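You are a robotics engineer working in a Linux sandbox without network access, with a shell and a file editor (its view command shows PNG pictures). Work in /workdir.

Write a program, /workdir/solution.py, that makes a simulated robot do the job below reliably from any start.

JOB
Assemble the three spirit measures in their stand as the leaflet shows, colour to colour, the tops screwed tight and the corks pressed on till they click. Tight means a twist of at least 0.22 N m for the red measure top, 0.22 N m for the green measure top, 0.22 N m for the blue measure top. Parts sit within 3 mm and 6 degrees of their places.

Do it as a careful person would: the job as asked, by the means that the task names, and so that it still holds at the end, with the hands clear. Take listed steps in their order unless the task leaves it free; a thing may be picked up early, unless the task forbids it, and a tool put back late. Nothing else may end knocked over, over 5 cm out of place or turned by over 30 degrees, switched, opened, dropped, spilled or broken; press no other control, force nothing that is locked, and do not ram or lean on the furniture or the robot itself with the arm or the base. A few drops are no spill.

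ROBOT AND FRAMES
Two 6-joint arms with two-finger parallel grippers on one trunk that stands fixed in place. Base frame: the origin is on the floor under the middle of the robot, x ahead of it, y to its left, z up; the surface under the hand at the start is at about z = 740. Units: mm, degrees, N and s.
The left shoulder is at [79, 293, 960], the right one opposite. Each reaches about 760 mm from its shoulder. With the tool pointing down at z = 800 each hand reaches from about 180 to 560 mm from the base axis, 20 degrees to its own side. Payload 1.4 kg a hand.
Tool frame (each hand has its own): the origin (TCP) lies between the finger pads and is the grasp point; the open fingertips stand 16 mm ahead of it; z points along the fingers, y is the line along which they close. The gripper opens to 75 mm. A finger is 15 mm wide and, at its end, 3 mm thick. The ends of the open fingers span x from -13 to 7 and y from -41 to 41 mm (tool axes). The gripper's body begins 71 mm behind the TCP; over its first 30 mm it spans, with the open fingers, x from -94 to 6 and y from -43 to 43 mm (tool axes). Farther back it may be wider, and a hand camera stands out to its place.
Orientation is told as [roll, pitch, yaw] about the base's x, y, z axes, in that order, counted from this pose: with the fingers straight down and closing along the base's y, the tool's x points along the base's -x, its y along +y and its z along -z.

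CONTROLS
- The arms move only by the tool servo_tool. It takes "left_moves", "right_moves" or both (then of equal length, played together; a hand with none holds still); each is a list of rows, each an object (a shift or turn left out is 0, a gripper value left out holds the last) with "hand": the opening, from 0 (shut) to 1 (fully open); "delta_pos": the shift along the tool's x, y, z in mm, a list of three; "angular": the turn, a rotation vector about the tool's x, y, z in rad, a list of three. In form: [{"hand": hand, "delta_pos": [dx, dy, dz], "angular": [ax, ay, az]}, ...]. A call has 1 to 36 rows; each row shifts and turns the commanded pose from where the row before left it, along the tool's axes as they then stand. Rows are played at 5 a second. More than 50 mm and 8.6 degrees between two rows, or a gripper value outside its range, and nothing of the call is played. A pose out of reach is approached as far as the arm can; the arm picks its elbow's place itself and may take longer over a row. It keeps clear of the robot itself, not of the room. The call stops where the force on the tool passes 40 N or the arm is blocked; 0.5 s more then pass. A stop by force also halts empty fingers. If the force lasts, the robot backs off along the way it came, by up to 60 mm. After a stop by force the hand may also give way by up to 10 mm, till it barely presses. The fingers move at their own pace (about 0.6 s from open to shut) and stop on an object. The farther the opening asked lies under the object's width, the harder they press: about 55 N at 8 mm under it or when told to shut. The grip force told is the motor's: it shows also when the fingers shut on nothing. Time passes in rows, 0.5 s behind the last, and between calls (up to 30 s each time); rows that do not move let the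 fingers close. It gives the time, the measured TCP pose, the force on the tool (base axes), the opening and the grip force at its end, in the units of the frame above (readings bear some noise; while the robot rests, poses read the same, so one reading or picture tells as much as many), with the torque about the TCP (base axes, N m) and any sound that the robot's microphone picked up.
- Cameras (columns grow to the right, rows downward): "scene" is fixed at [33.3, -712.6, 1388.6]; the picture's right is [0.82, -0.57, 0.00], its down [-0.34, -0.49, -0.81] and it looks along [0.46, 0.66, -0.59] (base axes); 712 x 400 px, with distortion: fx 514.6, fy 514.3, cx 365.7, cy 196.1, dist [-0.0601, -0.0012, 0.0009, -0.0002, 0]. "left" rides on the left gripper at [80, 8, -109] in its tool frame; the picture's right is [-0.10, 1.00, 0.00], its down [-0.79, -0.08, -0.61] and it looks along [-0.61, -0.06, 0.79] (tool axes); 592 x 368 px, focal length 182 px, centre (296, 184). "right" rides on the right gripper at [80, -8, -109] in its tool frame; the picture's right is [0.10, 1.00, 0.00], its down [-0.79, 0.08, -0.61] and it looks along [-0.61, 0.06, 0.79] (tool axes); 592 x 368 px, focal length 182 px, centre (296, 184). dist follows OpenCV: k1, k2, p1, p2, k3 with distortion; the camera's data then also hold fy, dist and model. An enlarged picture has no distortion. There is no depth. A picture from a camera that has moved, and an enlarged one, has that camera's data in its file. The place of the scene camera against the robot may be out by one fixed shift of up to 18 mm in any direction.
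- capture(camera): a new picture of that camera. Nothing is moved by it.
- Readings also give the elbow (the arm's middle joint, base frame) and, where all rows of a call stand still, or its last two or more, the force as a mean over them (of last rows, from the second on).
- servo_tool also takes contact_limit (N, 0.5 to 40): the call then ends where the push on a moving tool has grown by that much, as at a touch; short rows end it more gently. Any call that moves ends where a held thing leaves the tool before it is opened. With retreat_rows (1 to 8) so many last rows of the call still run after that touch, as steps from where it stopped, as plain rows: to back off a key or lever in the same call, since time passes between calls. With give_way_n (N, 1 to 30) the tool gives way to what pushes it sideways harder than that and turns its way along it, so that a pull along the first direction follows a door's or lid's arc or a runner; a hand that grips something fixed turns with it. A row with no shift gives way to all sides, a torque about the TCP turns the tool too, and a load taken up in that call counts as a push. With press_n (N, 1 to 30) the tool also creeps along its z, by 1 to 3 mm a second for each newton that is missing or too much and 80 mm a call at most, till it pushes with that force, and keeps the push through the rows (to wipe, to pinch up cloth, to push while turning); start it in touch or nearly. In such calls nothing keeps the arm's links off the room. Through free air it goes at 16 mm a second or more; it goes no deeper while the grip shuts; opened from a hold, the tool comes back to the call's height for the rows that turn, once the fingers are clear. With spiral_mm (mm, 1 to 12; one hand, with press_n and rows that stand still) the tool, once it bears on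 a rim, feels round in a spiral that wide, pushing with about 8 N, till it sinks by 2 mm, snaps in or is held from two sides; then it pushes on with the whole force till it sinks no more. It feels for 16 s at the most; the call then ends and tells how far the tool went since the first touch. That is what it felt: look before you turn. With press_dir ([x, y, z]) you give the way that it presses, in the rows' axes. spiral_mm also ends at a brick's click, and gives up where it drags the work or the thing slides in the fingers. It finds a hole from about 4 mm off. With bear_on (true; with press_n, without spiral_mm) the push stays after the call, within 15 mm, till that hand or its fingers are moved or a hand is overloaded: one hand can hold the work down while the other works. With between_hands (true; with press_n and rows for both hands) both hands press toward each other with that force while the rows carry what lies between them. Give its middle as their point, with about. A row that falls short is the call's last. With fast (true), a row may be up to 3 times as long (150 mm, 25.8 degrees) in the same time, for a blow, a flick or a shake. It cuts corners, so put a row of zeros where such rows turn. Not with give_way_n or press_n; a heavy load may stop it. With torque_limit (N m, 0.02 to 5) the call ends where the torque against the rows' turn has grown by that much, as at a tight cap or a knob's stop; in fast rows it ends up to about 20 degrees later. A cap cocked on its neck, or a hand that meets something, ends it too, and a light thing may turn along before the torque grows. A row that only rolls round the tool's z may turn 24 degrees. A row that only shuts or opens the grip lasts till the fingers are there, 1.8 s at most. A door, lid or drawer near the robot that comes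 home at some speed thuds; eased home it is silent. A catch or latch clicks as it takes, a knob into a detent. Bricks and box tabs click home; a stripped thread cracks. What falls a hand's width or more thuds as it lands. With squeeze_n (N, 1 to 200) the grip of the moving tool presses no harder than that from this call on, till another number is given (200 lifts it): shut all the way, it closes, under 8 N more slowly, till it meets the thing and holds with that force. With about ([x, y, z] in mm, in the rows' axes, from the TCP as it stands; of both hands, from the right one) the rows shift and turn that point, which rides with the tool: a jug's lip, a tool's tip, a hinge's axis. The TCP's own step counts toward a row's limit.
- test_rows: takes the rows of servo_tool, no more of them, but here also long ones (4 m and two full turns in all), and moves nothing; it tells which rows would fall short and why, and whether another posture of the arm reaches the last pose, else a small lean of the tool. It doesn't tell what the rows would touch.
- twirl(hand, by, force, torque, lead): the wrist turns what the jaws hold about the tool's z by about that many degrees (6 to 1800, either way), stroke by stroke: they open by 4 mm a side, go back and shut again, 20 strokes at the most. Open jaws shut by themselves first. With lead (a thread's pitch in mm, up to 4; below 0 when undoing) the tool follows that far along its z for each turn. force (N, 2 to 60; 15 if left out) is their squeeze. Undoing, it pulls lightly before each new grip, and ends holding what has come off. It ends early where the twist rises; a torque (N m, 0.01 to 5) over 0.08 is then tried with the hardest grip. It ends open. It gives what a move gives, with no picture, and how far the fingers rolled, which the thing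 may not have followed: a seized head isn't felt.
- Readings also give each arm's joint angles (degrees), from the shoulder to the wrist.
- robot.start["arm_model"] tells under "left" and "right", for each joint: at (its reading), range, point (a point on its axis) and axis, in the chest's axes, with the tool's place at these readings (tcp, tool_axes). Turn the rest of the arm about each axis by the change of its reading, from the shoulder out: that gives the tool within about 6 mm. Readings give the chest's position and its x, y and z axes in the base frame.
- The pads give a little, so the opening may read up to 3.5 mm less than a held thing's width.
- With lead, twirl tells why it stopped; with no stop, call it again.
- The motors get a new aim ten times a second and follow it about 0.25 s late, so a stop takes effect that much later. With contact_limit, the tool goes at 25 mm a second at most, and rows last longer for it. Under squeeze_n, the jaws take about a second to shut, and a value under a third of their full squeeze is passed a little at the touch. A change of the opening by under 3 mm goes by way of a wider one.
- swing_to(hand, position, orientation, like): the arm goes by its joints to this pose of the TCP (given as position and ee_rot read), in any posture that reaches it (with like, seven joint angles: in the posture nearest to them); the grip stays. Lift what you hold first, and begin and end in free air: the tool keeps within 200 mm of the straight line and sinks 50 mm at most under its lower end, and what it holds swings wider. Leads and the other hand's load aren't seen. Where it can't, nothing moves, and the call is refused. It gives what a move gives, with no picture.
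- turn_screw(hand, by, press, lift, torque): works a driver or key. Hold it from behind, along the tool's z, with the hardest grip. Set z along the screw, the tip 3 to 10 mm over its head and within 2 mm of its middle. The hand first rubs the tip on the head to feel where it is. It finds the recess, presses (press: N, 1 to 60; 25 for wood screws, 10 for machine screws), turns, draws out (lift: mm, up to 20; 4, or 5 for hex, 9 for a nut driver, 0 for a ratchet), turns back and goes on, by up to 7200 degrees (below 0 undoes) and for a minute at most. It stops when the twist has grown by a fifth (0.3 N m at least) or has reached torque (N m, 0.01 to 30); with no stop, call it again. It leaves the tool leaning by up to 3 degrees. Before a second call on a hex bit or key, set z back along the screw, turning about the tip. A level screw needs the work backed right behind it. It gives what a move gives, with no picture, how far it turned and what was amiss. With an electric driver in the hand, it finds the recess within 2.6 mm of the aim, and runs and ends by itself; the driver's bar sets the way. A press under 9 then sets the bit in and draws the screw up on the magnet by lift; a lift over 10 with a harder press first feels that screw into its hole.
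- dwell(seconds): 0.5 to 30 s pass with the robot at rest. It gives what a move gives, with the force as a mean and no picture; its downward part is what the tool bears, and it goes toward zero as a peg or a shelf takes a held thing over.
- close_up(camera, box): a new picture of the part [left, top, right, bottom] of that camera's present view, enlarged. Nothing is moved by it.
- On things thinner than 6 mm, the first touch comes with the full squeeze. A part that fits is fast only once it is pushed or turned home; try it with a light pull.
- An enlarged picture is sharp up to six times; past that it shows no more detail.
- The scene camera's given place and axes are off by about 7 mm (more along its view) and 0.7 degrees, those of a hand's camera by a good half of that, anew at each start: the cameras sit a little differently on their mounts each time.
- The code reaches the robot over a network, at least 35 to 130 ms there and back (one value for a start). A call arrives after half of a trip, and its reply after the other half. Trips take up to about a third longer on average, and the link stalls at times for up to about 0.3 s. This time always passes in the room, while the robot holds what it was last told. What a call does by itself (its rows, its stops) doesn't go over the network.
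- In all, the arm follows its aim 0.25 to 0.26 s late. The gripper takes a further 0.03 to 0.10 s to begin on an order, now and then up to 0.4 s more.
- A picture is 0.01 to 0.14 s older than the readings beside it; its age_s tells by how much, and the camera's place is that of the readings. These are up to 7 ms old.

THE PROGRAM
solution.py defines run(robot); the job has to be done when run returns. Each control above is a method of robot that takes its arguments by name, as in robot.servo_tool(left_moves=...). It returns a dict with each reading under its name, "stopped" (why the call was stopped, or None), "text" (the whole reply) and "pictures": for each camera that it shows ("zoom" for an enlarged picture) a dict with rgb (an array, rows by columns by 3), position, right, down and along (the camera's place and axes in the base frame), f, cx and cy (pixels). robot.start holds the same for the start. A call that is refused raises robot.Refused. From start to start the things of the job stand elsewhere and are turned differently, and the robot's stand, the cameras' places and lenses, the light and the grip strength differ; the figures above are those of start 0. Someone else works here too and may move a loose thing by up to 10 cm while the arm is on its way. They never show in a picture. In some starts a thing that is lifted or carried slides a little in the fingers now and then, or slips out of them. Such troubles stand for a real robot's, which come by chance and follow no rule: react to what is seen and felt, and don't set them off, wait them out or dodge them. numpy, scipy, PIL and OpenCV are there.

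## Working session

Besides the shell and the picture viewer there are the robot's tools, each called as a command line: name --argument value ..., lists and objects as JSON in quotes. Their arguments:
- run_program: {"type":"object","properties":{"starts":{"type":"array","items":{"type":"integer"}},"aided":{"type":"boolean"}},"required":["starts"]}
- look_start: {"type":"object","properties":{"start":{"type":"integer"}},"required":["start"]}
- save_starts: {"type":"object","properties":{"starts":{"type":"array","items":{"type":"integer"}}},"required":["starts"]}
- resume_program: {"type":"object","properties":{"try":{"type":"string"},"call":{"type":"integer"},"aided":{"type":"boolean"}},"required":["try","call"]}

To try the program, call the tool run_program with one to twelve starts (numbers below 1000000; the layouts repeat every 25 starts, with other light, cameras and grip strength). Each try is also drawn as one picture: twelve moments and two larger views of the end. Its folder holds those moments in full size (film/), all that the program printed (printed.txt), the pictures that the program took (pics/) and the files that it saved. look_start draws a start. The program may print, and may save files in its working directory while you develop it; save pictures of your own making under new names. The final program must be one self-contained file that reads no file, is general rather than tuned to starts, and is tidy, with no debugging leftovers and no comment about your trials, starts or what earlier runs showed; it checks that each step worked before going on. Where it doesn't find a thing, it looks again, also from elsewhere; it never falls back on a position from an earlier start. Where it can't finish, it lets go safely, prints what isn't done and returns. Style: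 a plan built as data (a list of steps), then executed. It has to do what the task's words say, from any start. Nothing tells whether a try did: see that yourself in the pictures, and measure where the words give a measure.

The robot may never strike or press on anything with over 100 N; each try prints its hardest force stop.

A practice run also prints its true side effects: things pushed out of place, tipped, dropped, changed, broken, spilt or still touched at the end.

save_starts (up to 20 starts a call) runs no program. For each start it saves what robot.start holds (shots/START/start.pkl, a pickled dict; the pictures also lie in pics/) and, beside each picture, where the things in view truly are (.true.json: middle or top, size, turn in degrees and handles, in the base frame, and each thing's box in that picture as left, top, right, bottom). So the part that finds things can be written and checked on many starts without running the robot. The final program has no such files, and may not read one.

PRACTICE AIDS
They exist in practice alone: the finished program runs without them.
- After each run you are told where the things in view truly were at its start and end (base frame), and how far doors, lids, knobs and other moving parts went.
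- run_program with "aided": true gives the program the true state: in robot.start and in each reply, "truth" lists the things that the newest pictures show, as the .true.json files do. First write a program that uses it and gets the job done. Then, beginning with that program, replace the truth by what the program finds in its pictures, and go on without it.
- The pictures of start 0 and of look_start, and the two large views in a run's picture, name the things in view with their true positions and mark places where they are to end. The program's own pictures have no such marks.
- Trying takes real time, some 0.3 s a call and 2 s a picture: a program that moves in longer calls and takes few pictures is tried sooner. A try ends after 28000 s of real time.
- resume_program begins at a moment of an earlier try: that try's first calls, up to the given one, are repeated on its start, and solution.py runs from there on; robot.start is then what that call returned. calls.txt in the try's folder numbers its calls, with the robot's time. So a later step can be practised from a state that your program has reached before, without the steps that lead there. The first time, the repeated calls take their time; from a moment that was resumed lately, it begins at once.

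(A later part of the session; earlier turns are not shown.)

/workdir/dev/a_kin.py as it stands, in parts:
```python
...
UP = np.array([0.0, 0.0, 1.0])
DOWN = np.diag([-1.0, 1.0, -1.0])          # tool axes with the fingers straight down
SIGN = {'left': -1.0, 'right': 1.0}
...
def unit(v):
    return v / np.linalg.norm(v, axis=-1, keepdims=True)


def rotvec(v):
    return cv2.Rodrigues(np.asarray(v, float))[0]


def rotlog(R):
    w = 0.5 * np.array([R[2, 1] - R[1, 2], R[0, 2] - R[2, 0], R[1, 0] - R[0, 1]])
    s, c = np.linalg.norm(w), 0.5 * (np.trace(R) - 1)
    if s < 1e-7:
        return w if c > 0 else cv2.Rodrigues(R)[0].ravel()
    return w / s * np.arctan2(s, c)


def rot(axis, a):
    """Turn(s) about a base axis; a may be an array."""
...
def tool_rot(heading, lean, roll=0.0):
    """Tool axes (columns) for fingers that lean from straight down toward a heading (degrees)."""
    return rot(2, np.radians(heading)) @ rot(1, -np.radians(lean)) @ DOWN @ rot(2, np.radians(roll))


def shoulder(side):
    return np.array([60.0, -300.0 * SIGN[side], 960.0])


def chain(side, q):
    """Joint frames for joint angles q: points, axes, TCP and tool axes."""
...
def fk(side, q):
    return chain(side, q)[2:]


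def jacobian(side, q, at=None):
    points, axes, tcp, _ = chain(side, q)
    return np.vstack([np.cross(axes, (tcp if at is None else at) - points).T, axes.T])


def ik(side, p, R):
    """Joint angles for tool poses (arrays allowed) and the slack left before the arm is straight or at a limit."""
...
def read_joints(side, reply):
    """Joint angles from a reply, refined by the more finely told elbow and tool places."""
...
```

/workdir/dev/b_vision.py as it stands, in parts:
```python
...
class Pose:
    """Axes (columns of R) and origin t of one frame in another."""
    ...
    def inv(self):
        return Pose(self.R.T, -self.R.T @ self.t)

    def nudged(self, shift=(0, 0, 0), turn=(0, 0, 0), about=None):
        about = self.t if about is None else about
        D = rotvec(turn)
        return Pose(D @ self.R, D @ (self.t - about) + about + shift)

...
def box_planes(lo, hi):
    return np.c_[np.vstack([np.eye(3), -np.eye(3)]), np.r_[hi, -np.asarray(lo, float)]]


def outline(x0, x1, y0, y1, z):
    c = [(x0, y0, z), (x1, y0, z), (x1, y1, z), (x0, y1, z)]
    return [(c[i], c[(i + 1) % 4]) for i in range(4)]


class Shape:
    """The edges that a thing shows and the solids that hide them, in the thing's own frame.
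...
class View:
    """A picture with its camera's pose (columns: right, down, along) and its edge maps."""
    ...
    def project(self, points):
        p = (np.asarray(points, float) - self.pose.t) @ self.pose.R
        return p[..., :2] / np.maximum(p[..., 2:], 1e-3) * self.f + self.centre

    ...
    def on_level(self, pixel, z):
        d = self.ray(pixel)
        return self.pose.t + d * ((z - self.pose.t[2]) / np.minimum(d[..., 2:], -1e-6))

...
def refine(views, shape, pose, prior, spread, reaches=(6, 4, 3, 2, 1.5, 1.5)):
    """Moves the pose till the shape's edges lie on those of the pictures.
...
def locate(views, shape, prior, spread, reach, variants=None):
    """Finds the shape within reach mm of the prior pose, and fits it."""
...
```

```bash
cd /workdir; cat > dev/d_arm.py <<'EOF'


# ---------------------------------------------------------------- one arm
OPEN = 75.0
LAG = np.radians([0.45, 1.0, 1.15, 1.0, 0.8, 0.85])         # friction: how far a joint stays behind its aim
PLAY = np.radians([0.15, 0.09, 0.04, 0.03, 0.11, 0.07])     # how far a link stays behind its motor
FLEX = np.radians([0.0, 0.06, -0.15, 0.55, 0.0, 0.0])       # sag of a link for each N m of its own weight
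LEAST_STEP = np.radians([0.15, 0.3, 0.35, 0.28, 0.2, 0.2])  # a joint that breaks loose goes this far at least
STEP_DOUBT = np.radians([0.1, 0.12, 0.15, 0.1, 0.08, 0.08])


def nominal_mount(side):
    s = SIGN[side]
    right, along = unit(np.array([0.0972 * s, 0.9953, 0.0])), np.array([-0.6087, 0.0594 * s, 0.791])
    along = unit(along - right * (along @ right))
    return Pose(np.c_[right, np.cross(along, right), along], [80.0, -8.0 * s, -109.6])


def weight_torques(side, q):
    """What the arm's own weight puts on each joint, roughly, in N m."""
    points, axes, _, R = chain(side, q)
    links = [(1.2, (points[1] + points[2]) / 2, 2), (1.0, (points[2] + points[3]) / 2, 3), (0.4, points[3], 3),
             (0.4, points[4], 4), (0.7, points[4] + 70 * R[:, 2], 6)]
    torques = np.zeros(6)
    for mass, centre, joints in links:
        torques[:joints] += mass * 9.81e-3 * (np.cross(centre - points, -UP) * axes).sum(1)[:joints]
    return torques


def between(a, b, share):
    return Pose(rotvec(share * rotlog(b.R @ a.R.T)) @ a.R, a.t + share * (b.t - a.t))


class Arm:
    """An arm with its calibration. Moves are planned joint by joint, so that friction can be made up for."""

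    def __init__(self, robot, side):
        self.robot, self.side = robot, side
        self.offset, self.mount = np.zeros(6), nominal_mount(side)
        self.lag_gain = np.ones((2, 6))
        self.way = np.zeros(6)
        self.hand = 1.0
        self.take(robot.start)
        self.aim = self.q.copy()

    def take(self, reply):
        self.reply = reply
        self.q = read_joints(self.side, reply)
        self.gap = reply[self.side + '_finger_gap']

    def sag(self, q):
        return FLEX * weight_torques(self.side, q)

    def bent(self):
        """The links' angles, but for the joints' zero errors."""
        return self.q + self.sag(self.q) - PLAY * self.way

    def tool(self):
        p, R = fk(self.side, self.bent() + self.offset)
        return Pose(R, p)

    def camera(self):
        return self.tool() * self.mount

    def joints(self, pose):
        q = ik(self.side, pose.t, pose.R)[0] - self.offset
        return q - self.sag(q)

    def lag(self, q, way):
        size = LAG * (1 + [0, 0.075, 0.02, 0, 0, 0] * np.abs(weight_torques(self.side, q)))
        return way * size * np.where(way > 0, self.lag_gain[0], self.lag_gain[1])

    def play(self, aims, **options):
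        """Sends joint aims as rows. Returns why the robot stopped, or None."""
        rows, last = [], Pose(*fk(self.side, self.aim)[::-1])
        for aim in aims:
            first, goal = last, Pose(*fk(self.side, aim)[::-1])
            pieces = int(max(np.linalg.norm(goal.t - last.t) / 48, np.linalg.norm(rotlog(last.R.T @ goal.R)) / 0.145)) + 1
            for i in range(pieces):
                pose = between(first, goal, (i + 1) / pieces)
                step = last.inv() * pose
                rows.append({'delta_pos': step.t.tolist(), 'angular': rotlog(step.R).tolist(), 'hand': self.hand})
                last = pose
        for i in range(0, len(rows), 36):
            self.take(self.robot.servo_tool(**{self.side + '_moves': rows[i:i + 36]}, **options))
            if self.reply['stopped']:
                self.aim = self.q.copy()
                return self.reply['stopped']
        self.aim = np.array(aims[-1])
        return None

    def follow(self, path, rest=3, free=True, **options):
        """Takes the joints along a path, each aim leading by the joint's friction."""
        path = np.vstack([self.q, path])
        ways, way = np.zeros_like(path), np.zeros(6)
        for k in range(len(path) - 1, 0, -1):
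            change = path[k] - path[k - 1]
            way = np.where(np.abs(change) > 1e-5, np.sign(change), way)
            ways[k] = way
        moved = np.ptp(path, axis=0)
        ways[:, moved < np.radians(0.08)] = 0
        aims = [path[0] + 0.8 * self.lag(path[0], ways[1])]
        aims += [q + self.lag(q, way) for q, way in zip(path[1:], ways[1:])]
        stopped = self.play(aims + aims[-1:] * rest, **options)
        way = ways[-1]
        self.way = np.where(way != 0, way, self.way)
        if free and rest and not stopped:
            run = np.abs(np.where(ways[1:] == way, np.diff(path, axis=0), 0).sum(0))
            for j in np.flatnonzero((run > np.radians(0.6)) & (way != 0)):
                row = int(way[j] < 0)
                seen = (self.aim[j] - self.q[j]) / self.lag(self.q, way)[j] * self.lag_gain[row, j]
                self.lag_gain[row, j] += 0.4 * (np.clip(seen, -0.5, 2.5) - self.lag_gain[row, j])
        return stopped

    def line(self, goal, speed=120.0, start=None, ease=True):
        """Joint path for a straight move of the tool."""
        start = start or self.tool()
        length = max(np.linalg.norm(goal.t - start.t), 250 * np.linalg.norm(rotlog(goal.R @ start.R.T)))
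        n = int(5 * length / speed) + 1
        shares = np.arange(1, n + 1) / n
        if ease and n > 2:
            shares = np.interp(np.arange(1, n + 3) / (n + 2), [0, 1 / (n + 2), 1 - 2 / (n + 2), 1],
                               [0, 0.5 / n, 1 - 0.7 / n, 1])
        return [self.joints(between(start, goal, share)) for share in shares]

    def move(self, goal, speed=120.0, **options):
        return self.follow(self.line(goal, speed), **options)

    def swing(self, pose):
        """Goes by the joints to a pose in free air, which also tells exactly where the aim is."""
        aim = self.joints(pose)
        p, R = fk(self.side, aim)
        M = R @ DOWN
        angles = np.degrees([np.arctan2(M[2, 1], M[2, 2]), -np.arcsin(M[2, 0]), np.arctan2(M[1, 0], M[0, 0])])
        self.take(self.robot.swing_to(hand=self.side, position=p.tolist(), orientation=angles.tolist()))
        self.aim = aim

    def trim(self, shift, turn, at, slack=(0.4, 1.5, 1.0, 2.0)):
        """A small correction of the point at, made by the few joints that can make it best.

        slack weighs what is left: level and upright shift (mm), tilt and turn (degrees). False if nothing would help.
        """
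        weights = 1 / np.array([slack[0], slack[0], slack[1], *np.radians([slack[2], slack[2], slack[3]])])
        J = jacobian(self.side, self.q + self.offset, at) * weights[:, None]
        want = np.r_[shift, turn] * weights
        best, least = None, want @ want
        for mask in range(1, 64):
            used = [j for j in range(6) if mask >> j & 1]
            change = np.zeros(6)
            A = J[:, used]
            change[used] = np.linalg.solve(A.T @ A + 300 * np.eye(len(used)), A.T @ want)
            change[used] = np.sign(change[used]) * np.maximum(np.abs(change[used]), LEAST_STEP[used])
            cost = ((J @ change - want) ** 2).sum() + ((A * STEP_DOUBT[used]) ** 2).sum()
            if cost < least:
                best, least = change, cost
        if best is None:
            return False
        way = np.sign(best)
        turned = way * self.way < 0
        goal = self.q + best + 2 * PLAY * way * turned
        aim = goal + self.lag(goal, way)
        loose = np.where(np.abs(best) < 1.3 * LEAST_STEP, 0.4 * LEAST_STEP * way, 0)
        self.play([aim + loose, aim, aim, aim])
        self.way = np.where(way != 0, way, self.way)
        return True

    def settle(self, goal, at=None, slack=(0.5, 1.0, 0.8, 1.5), tries=4):
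        """Trims the tool to a pose near by, going by the joints' readings."""
        at = goal.t if at is None else at
        for _ in range(tries):
            now = self.tool()
            point = now(goal.inv()(at))
            if not self.trim(at - point, rotlog(goal.R @ now.R.T), point, slack):
                break

    def grip(self, gap, **options):
        """Opens or shuts the fingers where the arm stands."""
        self.hand = float(np.clip(gap / OPEN, 0, 1))
        return self.play([self.aim] * 2, **options)

    def look(self, points=None, margin=3.0):
        """A picture of the hand's camera, enlarged to the given points."""
        wide = View(np.zeros((368, 592, 3), np.uint8), self.camera(), 181.5, 296, 184)
        if points is not None:
            u = wide.project(points)
            lo, hi = np.clip(u.min(0) - margin, 0, wide.size), np.clip(u.max(0) + margin, 0, wide.size)
            half = np.maximum((hi - lo) / 2, wide.size / 12.2)
            middle = np.clip((lo + hi) / 2, half, wide.size - half)
        if points is None or (half / wide.size).max() > 0.42:
            shot = self.robot.capture(camera=self.side)['pictures'][self.side]
        else:
            box = np.rint(np.r_[middle - half, middle + half]).astype(int).tolist()
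            shot = self.robot.close_up(camera=self.side, box=box)['pictures']['zoom']
        return View(shot['rgb'], wide.pose, shot['f'], shot['cx'], shot['cy'])
EOF
cat > dev/c_shapes.py <<'EOF'


# ---------------------------------------------------------------- the things
COLOURS = ('red', 'green', 'blue')
PITCH, FLOOR = 95.0, 6.5
LABEL = np.array([-37.0, 0.0, 7.0])


def block(half_x, half_y, z0, z1):
    return np.array([[x, y, z] for x in (-half_x, half_x) for y in (-half_y, half_y) for z in (z0, z1)], float)


def stand_shape(detail):
    lines = outline(-52, 35.2, -140, 140, FLOOR)
    hulls = [box_planes([-52, -140, -0.5], [35.2, 140, FLOOR])]
    if detail:
        lines += outline(-52, 35.2, -140, 140, -0.5)
    for y in (-PITCH, 0, PITCH):
        lines += outline(-48.05, -25.95, y - 30.1, y + 30.1, 7.0)
        if detail:
            lines += outline(-21.75, 21.75, y - 34.8, y + 34.8, 17.5) + outline(-21.75, 21.75, y - 34.8, y + 34.8, FLOOR)
            lines += outline(-15.75, 15.75, y - 28.8, y + 28.8, FLOOR) + outline(-17.2, 17.2, y - 30.2, y + 30.2, 17.5)
        for x0, x1, y0, y1 in ((-21.75, -17.2, -34.8, 34.8), (17.2, 21.75, -34.8, 34.8),
                               (-21.75, 21.75, -34.8, -30.2), (-21.75, 21.75, 30.2, 34.8)):
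            hulls.append(box_planes([x0, y + y0, FLOOR], [x1, y + y1, 17.5]))
    return Shape(lines=lines, hulls=hulls)


STAND, STAND_OUTLINE = stand_shape(True), stand_shape(False)
STAND_BLOCK = block(50, 145, 0, 17) + [-9, 0, 0]


def colour_masks(rgb):
    """Where a picture is clearly red, green or blue."""
    hsv = cv2.cvtColor(cv2.GaussianBlur(rgb, (0, 0), 0.8), cv2.COLOR_RGB2HSV)
    hue, full, lit = 2 * hsv[..., 0].astype(int), hsv[..., 1], hsv[..., 2] > 28
    return {'red': lit & (full > 120) & ((hue < 14) | (hue > 335)),
            'green': lit & (full > 75) & (hue > 85) & (hue < 170),
            'blue': lit & (full > 100) & (hue > 205) & (hue < 262)}


def find_labels(view, table):
    """The stand's rough pose from its three labels, and the labels' colours from left to right."""
    blobs = []
    for colour, mask in colour_masks(view.rgb).items():
        contours, _ = cv2.findContours(mask.astype(np.uint8), cv2.RETR_EXTERNAL, cv2.CHAIN_APPROX_SIMPLE)
        for contour in contours:
            if len(contour) >= 4:
                flat = view.on_level(cv2.convexHull(contour)[:, 0], table + LABEL[2])[:, :2].astype(np.float32)
                middle, sides, _ = cv2.minAreaRect(flat)
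                if 35 < max(sides) < 85 and 12 < min(sides) < 34:
                    blobs.append((colour, np.array(middle)))
    best, least = None, 25.0
    for trio in itertools.permutations(blobs, 3):
        colours, (a, b, c) = zip(*trio)
        along = a - c
        misfit = np.linalg.norm(a + c - 2 * b) + 0.5 * abs(np.linalg.norm(along) - 2 * PITCH)
        if len(set(colours)) == 3 and along[1] > abs(along[0]) and misfit < least:
            R = rot(2, np.arctan2(-along[0], along[1]))
            pose = Pose(R, np.r_[b, table + LABEL[2]] - R @ LABEL)
            farther = 2 * PITCH / np.linalg.norm(along) - 1
            best, least = (pose.nudged(farther * (pose.t - view.pose.t)), colours), misfit
    return best
EOF
sed -i '1i import itertools\n' dev/a_kin.py
cat > dev/e_calib.py <<'EOF'


# ---------------------------------------------------------------- calibration against the stand
def aimed(arm, target, distance, heading, lean, above=17.0, aside=0.0):
    """Tool pose that shows target at this distance, so many degrees clear of the fingers and to one side."""
    R = tool_rot(heading, lean)
    ray = R @ arm.mount.R @ unit(np.array([np.tan(np.radians(aside)), -np.tan(np.radians(above)), 1.0]))
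    return Pose(R, target - distance * ray - R @ arm.mount.t)


class Calibration:
    """Joint zeros and camera mounts of both arms, and the stand's pose, from sightings of the stand."""

    def __init__(self, arms):
        self.arms, self.sightings, self.seen_mounts = arms, [], {}
        self.x = np.zeros(28)
        self.stand = None

    def unpack(self, x, side):
        own = x[4:16] if side == 'left' else x[16:28]
        mount = nominal_mount(side).nudged(own[6:9], np.radians(own[9:12]))
        return Pose(rot(2, np.radians(x[3])), x[:3] + [550, 0, 740]), np.radians(own[:6]), mount

    def add(self, arm, view, fit):
        floor = np.diag(np.r_[[0.7] * 3, np.radians([0.12] * 3)] ** 2)
        whiten = np.linalg.cholesky(np.linalg.inv(9 * fit.covariance + floor)).T
        self.sightings.append((arm.side, arm.bent(), view.pose.inv() * fit.pose, whiten))
        self.solve()

    def misfits(self, x):
        out = [x[:4] / [300, 500, 5, 15]] + [own / ([2.0] * 6 + [3.0] * 3 + [0.3] * 3) for own in (x[4:16], x[16:28])]
        parts = {side: self.unpack(x, side) for side in self.arms}
        for side, place in self.seen_mounts.items():
            out.append((parts[side][2](place[0]) - place[1]) / 0.3)
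        for side, q, seen, whiten in self.sightings:
            stand, offset, mount = parts[side]
            p, R = fk(side, q + offset)
            found = Pose(R, p) * mount * seen
            out.append(whiten @ np.r_[found.t - stand.t, rotlog(found.R @ stand.R.T)])
        return np.concatenate(out)

    def solve(self):
        self.x = least_squares(self.misfits, self.x, loss='soft_l1', f_scale=2.0, max_nfev=25, ftol=1e-4).x
        for side, arm in self.arms.items():
            self.stand, arm.offset, arm.mount = self.unpack(self.x, side)
EOF
cat > e5.py <<'EOF'

import pickle,time
np.set_printoptions(precision=2,suppress=True,linewidth=170)
OUT=open('out.txt','w')
def P(*a): print(*a,file=OUT,flush=True)
def pack(v): return dict(rgb=v.rgb,R=v.pose.R,t=v.pose.t,f=v.f,c=v.centre+0.5)
def calibrate(robot,arms):
    cal=Calibration(arms)
    for a in arms.values():
        a.swing(Pose(tool_rot(0,15),[330,-330*SIGN[a.side],990])); P('swing',np.degrees(a.aim-a.q),a.reply['clock'])
    for a in arms.values():
        s=SIGN[a.side]
        first=True
        for dist,hd,lean,above,aside in ((420,10,15,17,0),(300,0,15,17,0),(300,50,20,17,0),(300,15,38,22,0),(290,-20,25,15,0),(280,20,8,20,-15),(330,60,35,25,15)):
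            c=np.array([545,-45,745.]) if cal.stand is None else cal.stand.t
            g=aimed(a,c,dist,hd*s,lean,above,aside*s)
            sl=ik(a.side,g.t,g.R)[1]
            if sl<5 or g.t[2]<900: P('skip',dist,hd,lean,g.t,sl); continue
            st=a.move(g,200); t0=time.time()
            if first:
                v=a.look(c+block(70,270,0,1)); r=find_labels(v,740.); P(r and (r[0].t,r[1]))
                pr=r[0]; v=a.look(pr(STAND_BLOCK),6)
                F=refine([v],STAND_OUTLINE,pr,pr,[30]*3+[6]*3,(10,8,6,4,3)); F=refine([v],STAND,F.pose,pr,[30]*3+[6]*3)
                first=False
            else:
                v=a.look(cal.stand(STAND_BLOCK),8)
                F=locate([v],STAND_OUTLINE,cal.stand,[15]*3+[3]*3,20,[cal.stand.nudged(turn=v.pose.axis*np.radians(k)) for k in(-2,0,2)]); F=refine([v],STAND,F.pose,cal.stand,[30]*3+[6]*3)
            pre=None if cal.stand is None else (F.pose.t-cal.stand.t,np.degrees(rotlog(F.pose.R@cal.stand.R.T)))
            t1=time.time()
            if F.support>0.45: cal.add(a,v,F)
            P(a.side,g.t,st,'sup %.2f'%F.support,pre,'%.1f %.1f'%(t1-t0,time.time()-t1))
        a.move(Pose(tool_rot(0,15),[330,-330*s,990]),200)
    P(cal.x[:4],cal.x[4:16],cal.x[16:],a.reply['clock']); P(cal.misfits(cal.x)[28:].reshape(-1,6).std(0))
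    return cal
def run(robot):
    arms={s:Arm(robot,s) for s in SIGN}; log=[]
    cal=calibrate(robot,arms)
    rng=np.random.default_rng(0)
    for a in arms.values():
        s=SIGN[a.side]
        a.move(Pose(tool_rot(0,5),[330,-250*s,930]),200)
        for gap in (75,50,25,0):
            a.grip(gap); a.grip(gap)
            log.append(('fingers',a.side,a.gap,pack(a.look(a.tool()(block(10,45,-25,18)))),a.tool().R,a.tool().t,a.mount.R,a.mount.t))
        a.grip(75)
        for t in robot.start['truth']:
            c=np.array(t['centre']); d=c-shoulder(a.side)
            if c[1]*s>0 or not 280<np.hypot(*d[:2])<600 or t['size'][0]>60: continue
            hd=np.degrees(np.arctan2(d[1],d[0]))
            for lean,above in ((15,20),(42,28)):
                dist=100
                while aimed(a,c,dist,hd,lean,above).t[2]<890 or (aimed(a,c,dist,hd,lean,above)*a.mount).t[2]<890: dist+=5
                g=aimed(a,c,dist,hd,lean,above)
                if ik(a.side,g.t,g.R)[1]<5 or np.hypot(*(g.t-shoulder(a.side))[:2])<(250 if lean<20 else 400): continue
                st=a.move(g,200)
                log.append(('part',t,pack(a.look(c+block(24,24,-t['size'][2]/2,t['size'][2]/2))))); 
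                if st: P(st)
        g0=Pose(tool_rot(20*s,35),[550,-110*s,900])
        for k in range(10):
            g=g0.nudged(rng.uniform(-15,15,3)); a.move(g,60); e=[a.tool().t-g.t]
            for i in range(4):
                now=a.tool()
                if not a.trim(g.t-now.t,rotlog(g.R@now.R.T),now.t): break
                e.append(a.tool().t-g.t)
            P(' '.join(str(x.round(1)) for x in e),np.degrees(rotlog(g.R@a.tool().R.T)).round(1))
        P(a.lag_gain)
        a.move(Pose(tool_rot(0,15),[330,-330*s,990]),200)
    sp=robot.start['pictures']['scene']
    if abs(sp['position'][2]-1057)<5:
        a=arms['left']
        for hd,gap in ((0,75),(-70,75),(-70,20)):
            a.hand=gap/75; a.move(Pose(tool_rot(hd,0),[400,150,890]),150); T=a.tool()
            sv=View(sp['rgb'],Pose(np.c_[sp['right'],sp['down'],sp['along']],sp['position']),sp['f'],sp['cx'],sp['cy'])
            u=sv.project(T(block(110,60,-200,25))); b=np.r_[np.maximum(u.min(0),0),np.minimum(u.max(0),[712,400])].astype(int).tolist()
            log.append(('side',robot.close_up(camera='scene',box=b)['pictures']['zoom'],T.R,T.t))
    pickle.dump((log,cal.stand.R,cal.stand.t),open('log.pkl','wb'))
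EOF
cat dev/a_kin.py dev/b_vision.py dev/c_shapes.py dev/d_arm.py dev/e_calib.py e5.py > solution.py; python3 -c "import solution"
```

```text
(no output)
```

run_program --starts '[18,3]' --aided true

```text
start 18: the program ran to its end; ended at 256 s after 164 calls; force stops 0; side effects: none; picture: runs/007_start18/film.png
truly, at the start (base frame, mm): red measure body middle [558.0, 138.0, 781.0], turned -97.0 degrees; valve spool middle [460.0, 106.0, 750.0], turned -164.0 degrees; short sight glass middle [501.0, 244.0, 758.0], turned -84.0 degrees; green measure body middle [542.0, 412.0, 788.0], turned -68.0 degrees; valve spool middle [467.0, -68.0, 750.0], turned -73.0 degrees; medium sight glass middle [433.0, 46.0, 764.0], turned 172.0 degrees; blue measure body middle [652.0, 57.0, 797.0], turned 159.0 degrees; valve spool middle [315.0, 115.0, 750.0], turned -76.0 degrees; tall sight glass middle [361.0, -89.0, 774.0], turned 32.0 degrees; red measure top middle [550.0, -436.0, 757.0], turned 88.0 degrees; red collared cork middle [665.0, -138.0, 754.0], turned -89.0 degrees; green measure top middle [627.0, -354.0, 757.0], turned 167.0 degrees; green collared cork middle [499.0, -312.0, 754.0], turned -147.0 degrees; blue measure top middle [437.0, -182.0, 757.0], turned 78.0 degrees; blue collared cork middle [431.0, -399.0, 754.0], turned -63.0 degrees
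truly, at the end (base frame, mm): red measure body middle [558.0, 138.0, 781.0], turned -97.0 degrees; valve spool middle [460.0, 106.0, 750.0], turned -164.0 degrees; short sight glass middle [501.0, 244.0, 758.0], turned -84.0 degrees; green measure body middle [542.0, 412.0, 788.0], turned -68.0 degrees; valve spool middle [467.0, -68.0, 750.0], turned -73.0 degrees; medium sight glass middle [433.0, 46.0, 764.0], turned 172.0 degrees; blue measure body middle [652.0, 57.0, 797.0], turned 159.0 degrees; valve spool middle [315.0, 115.0, 750.0], turned -76.0 degrees; tall sight glass middle [361.0, -89.0, 774.0], turned 32.0 degrees; red measure top middle [550.0, -436.0, 757.0], turned 88.0 degrees; red collared cork middle [665.0, -138.0, 754.0], turned -89.0 degrees; green measure top middle [627.0, -354.0, 757.0], turned 167.0 degrees; green collared cork middle [499.0, -312.0, 754.0], turned -147.0 degrees; blue measure top middle [437.0, -182.0, 757.0], turned 78.0 degrees; blue collared cork middle [431.0, -399.0, 754.0], turned -63.0 degrees

start 3: the program crashed; ended at 6 s after 4 calls; force stops 0; side effects: none; picture: runs/007_start3/film.png
truly, at the start (base frame, mm): red measure body middle [444.0, 65.0, 781.0], turned 53.0 degrees; valve spool middle [379.0, 123.0, 750.0], turned 97.0 degrees; short sight glass middle [275.0, 171.0, 758.0], turned 120.0 degrees; green measure body middle [496.0, 250.0, 788.0], turned -130.0 degrees; valve spool middle [620.0, -5.0, 750.0], turned 175.0 degrees; medium sight glass middle [480.0, 349.0, 764.0], turned -159.0 degrees; blue measure body middle [687.0, 173.0, 797.0], turned -116.0 degrees; valve spool middle [509.0, -374.0, 750.0], turned -152.0 degrees; tall sight glass middle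 [440.0, -161.0, 774.0], turned -67.0 degrees; red measure top middle [505.0, -437.0, 757.0], turned -136.0 degrees; red collared cork middle [632.0, -435.0, 754.0], turned 12.0 degrees; green measure top middle [627.0, -328.0, 757.0], turned -83.0 degrees; green collared cork middle [437.0, -491.0, 754.0], turned 40.0 degrees; blue measure top middle [591.0, -603.0, 757.0], turned 132.0 degrees; blue collared cork middle [633.0, -157.0, 754.0], turned -156.0 degrees; scrap tray middle [510.0, 715.0, 753.0], turned -90.0 degrees
truly, at the end (base frame, mm): red measure body middle [444.0, 65.0, 781.0], turned 53.0 degrees; valve spool middle [379.0, 123.0, 750.0], turned 97.0 degrees; short sight glass middle [275.0, 171.0, 758.0], turned 120.0 degrees; green measure body middle [496.0, 250.0, 788.0], turned -130.0 degrees; valve spool middle [620.0, -5.0, 750.0], turned 175.0 degrees; medium sight glass middle [480.0, 349.0, 764.0], turned -159.0 degrees; blue measure body middle [687.0, 173.0, 797.0], turned -116.0 degrees; valve spool middle [509.0, -374.0, 750.0], turned -152.0 degrees; tall sight glass middle [440.0, -161.0, 774.0], turned -67.0 degrees; red measure top middle [505.0, -437.0, 757.0], turned -136.0 degrees; red collared cork middle [632.0, -435.0, 754.0], turned 12.0 degrees; green measure top middle [627.0, -328.0, 757.0], turned -83.0 degrees; green collared cork middle [437.0, -491.0, 754.0], turned 40.0 degrees; blue measure top middle [591.0, -603.0, 757.0], turned 132.0 degrees; blue collared cork middle [633.0, -157.0, 754.0], turned -156.0 degrees; leaflet middle [799.0, -133.0, 873.0], turned -96.0 degrees
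Traceback (most recent call last):
  File "solution.py", line 719, in run
    cal=calibrate(robot,arms)
  File "solution.py", line 704, in calibrate
    pr=r[0]; v=a.look(pr(STAND_BLOCK),6)
       ~^^^
TypeError: 'NoneType' object is not subscriptable
```

```bash
cd /workdir; cat runs/007_start18/out.txt | sed 's/array//g; s/  */ /g'; head -22 runs/007_start3/out.txt | sed 's/array//g; s/  */ /g'
```

```text
swing [ 0.06 -0.71 1.26 -1.41 1.34 3.04] 1.2
swing [-0.18 -0.04 1.66 -2.39 -0.82 -2.24] 2.3
skip 420 10 15 [ 409.4 -14.55 1001.05] -23.59769530961816
skip 300 0 15 [476.02 -42.69 903.56] -21.314803136143496
skip 300 50 20 [493.72 19.71 896.95] 25.425604956913617
skip 300 15 38 [437.76 -16.37 885.68] 118.45175317021324
skip 290 -20 25 [454.53 -74.86 874.84] -5.725483223093761
skip 280 20 8 [494. -98.82 891.37] -88.55975774035016
(([549.8 , -83.6 , 755.82]), ('red', 'green', 'blue'))
left [559.96 81.82 921.42] None sup 0.70 None 4.5 0.1
(([559.66, -78.68, 741.07]), ('red', 'green', 'blue'))
right [ 410.31 -115.24 995.13] None sup 0.78 (([14.32, 5.92, 2.7 ]), ([-0.2 , -1.51, 2.07])) 3.4 0.1
skip 300 0 15 [481.13 -86.04 896.11] 45.70413382862279
skip 300 50 20 [ 498.96 -148.33 889.5 ] 69.37334536856649
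skip 300 15 38 [ 443.09 -112.3 878.28] 114.52382116383635
skip 290 -20 25 [459.66 -53.89 867.4 ] 73.84305196307793
skip 280 20 8 [499.13 -29.9 883.92] -16.42418702515897
right [ 565.27 -210.32 913.98] None sup 0.71 (([ 2.31, -4.41, 0.51]), ([-0.16, -1.88, -0.39])) 1.7 0.1
[ -4.01 -81.57 -2.68 1.62] [ 0.36 0.16 0.54 1.19 -0.82 0.9 -0.03 0.29 -0.35 0.01 0.03 0.01] [ 0.43 0.17 0.04 1.39 -0.14 2.98 1.18 -0.15 -1.22 -0.19 -0.02 0.06] 21.9
[0.03 0.05 0.11 0.05 0.48 0.23]
[-1. -2.8 2. ] [-1. -0.6 -2. ] [-0.7 -0.4 -1.5] [-0.4 -0.4 -1.1] [-0.4 -0.1 -2.1] [-0.7 -0.1 -1. ]
[ 0.7 -1.7 -4.5] [ 0.8 -0.5 -0.1] [-1.2 0.1 -1.8] [-0.5 0.3 -1.6] [-0.6 -0.5 0.4] [-0.7 0.2 -0.1]
[-0.5 -1. -0.7] [-0. 0.2 -0. ] [-0.3 -0.7 0.1] [-0.3 -0.2 0.3] [-0. 0.3 0.4] [-0.7 0.4 -1. ]
[-1.2 -0.6 0.3] [ 0.8 -0.9 1.7] [-1.6 -0.5 0.5] [-1.4 0.7 0.4] [ 0.5 -0.8 1.6] [-0.3 0.4 -0.9]
[-0.4 0.3 0.9] [-0.2 0.8 1.4] [-0.5 -0.3 1.5] [-0.2 1.1 1.5] [-0.3 -0.5 -1.9] [ 0.6 -0.2 0.8]
[-0.2 -1.4 -2.9] [-0.1 -0.9 -0.8] [-0.3 -0.4 -1.7] [-0.2 -0.7 -0.6] [-0. 0.1 -2. ] [-0.6 0. -0.3]
[ 0.3 -0.2 0.5] [ 0.2 -0.1 -0. ]
[ 0.6 -0.2 0.7] [-0. 0.1 -0.2]
[0.5 1.8 1.7] [0.3 0.3 2.5] [ 0.3 0.9 -1.5] [ 0. 0.3 -0.7] [ 0. 0.2 -0.7] [ 0.6 -0.2 0.6]
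[ 0.3 -0.6 0.2] [ 0.4 -0.9 0.9] [-2.8 0.7 -0.5] [ 1.5 -0.9 1.8] [-1.1 0.3 0.4] [-0.9 -0.2 -0.4]
[[0.61 0.74 0.7 0.88 1.21 0.83]
 [0.9 1.07 0.86 1.03 1.01 0.82]]
[-0.2 -1.7 1.6] [-0.4 -0.9 -0.5] [ 1.4 -0.4 0.8] [-0.6 0.2 0.2] [-0.4 -0.2 0.3] [-0.5 -0.1 -1. ]
[-0.1 -1.5 0.4] [-0.5 -0.2 0.9] [-0.6 -0. -0.6]
[ 0.4 -1. -1.3] [ 0.2 -0.5 -2.4] [-0. 0.2 -1. ] [ 0.1 -0.1 -2.2] [ 0.1 -0.1 -0.8] [-0.7 -0.3 -0.2]
[-1.1 0.8 -2.8] [-0.4 0.1 0.1] [-0.8 0.7 -0.8] [-0.5 -0.7 -0.8] [-0.4 0.2 -0.6] [ 0.2 -0. 0.7]
[-0.1 1.4 2.3] [0. 0.7 1. ] [0. 0.4 1.6] [-0.1 0.3 -0.7] [-0.1 0.4 -0.1] [0.8 0.2 0.2]
[-1. 1.2 1. ] [-0.2 -0.1 1.4] [0.2 0.4 0.3]
[ 0.3 -1.7 -2.9] [ 0.1 -0.7 -0.1] [ 0. -0.9 -1. ] [-0.3 0.1 -1. ] [-0.1 -1. -0.8] [-0.3 -0.4 -0.4]
[-1.4 -0.3 -2.9] [1.6 0. 1. ] [-0.9 -0.7 -0.8] [ 0.6 -0. -0. ] [ 0.3 0.1 -0.1] [-0.6 -0. -0.3]
[-1.7 1.4 -2.1] [-0.5 1.1 -2.6] [0.1 0.1 0.3] [0.7 0.3 0.8]
[0.7 1.8 1. ] [-0.6 0.7 0.7] [-0.5 0.9 0.7] [-0.6 0.9 0.7] [-0.6 0.9 0.7] [ 0.5 -0. 0.8]
[[0.76 0.72 0.69 1.22 0.67 0.91]
 [0.73 1.1 1.06 1.04 1.01 1.05]]
swing [-0.11 -0.69 1.26 -2.55 0.52 -2.45] 1.0
swing [ 0.15 -0.95 1.04 -2.1 -0.14 3.06] 2.2
skip 420 10 15 [ 409.4 -14.55 1001.05] -23.59769530961816
skip 300 0 15 [476.02 -42.69 903.56] -21.314803136143496
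skip 300 50 20 [493.72 19.71 896.95] 25.425604956913617
skip 300 15 38 [437.76 -16.37 885.68] 118.45175317021324
skip 290 -20 25 [454.53 -74.86 874.84] -5.725483223093761
skip 280 20 8 [494. -98.82 891.37] -88.55975774035016
None
```

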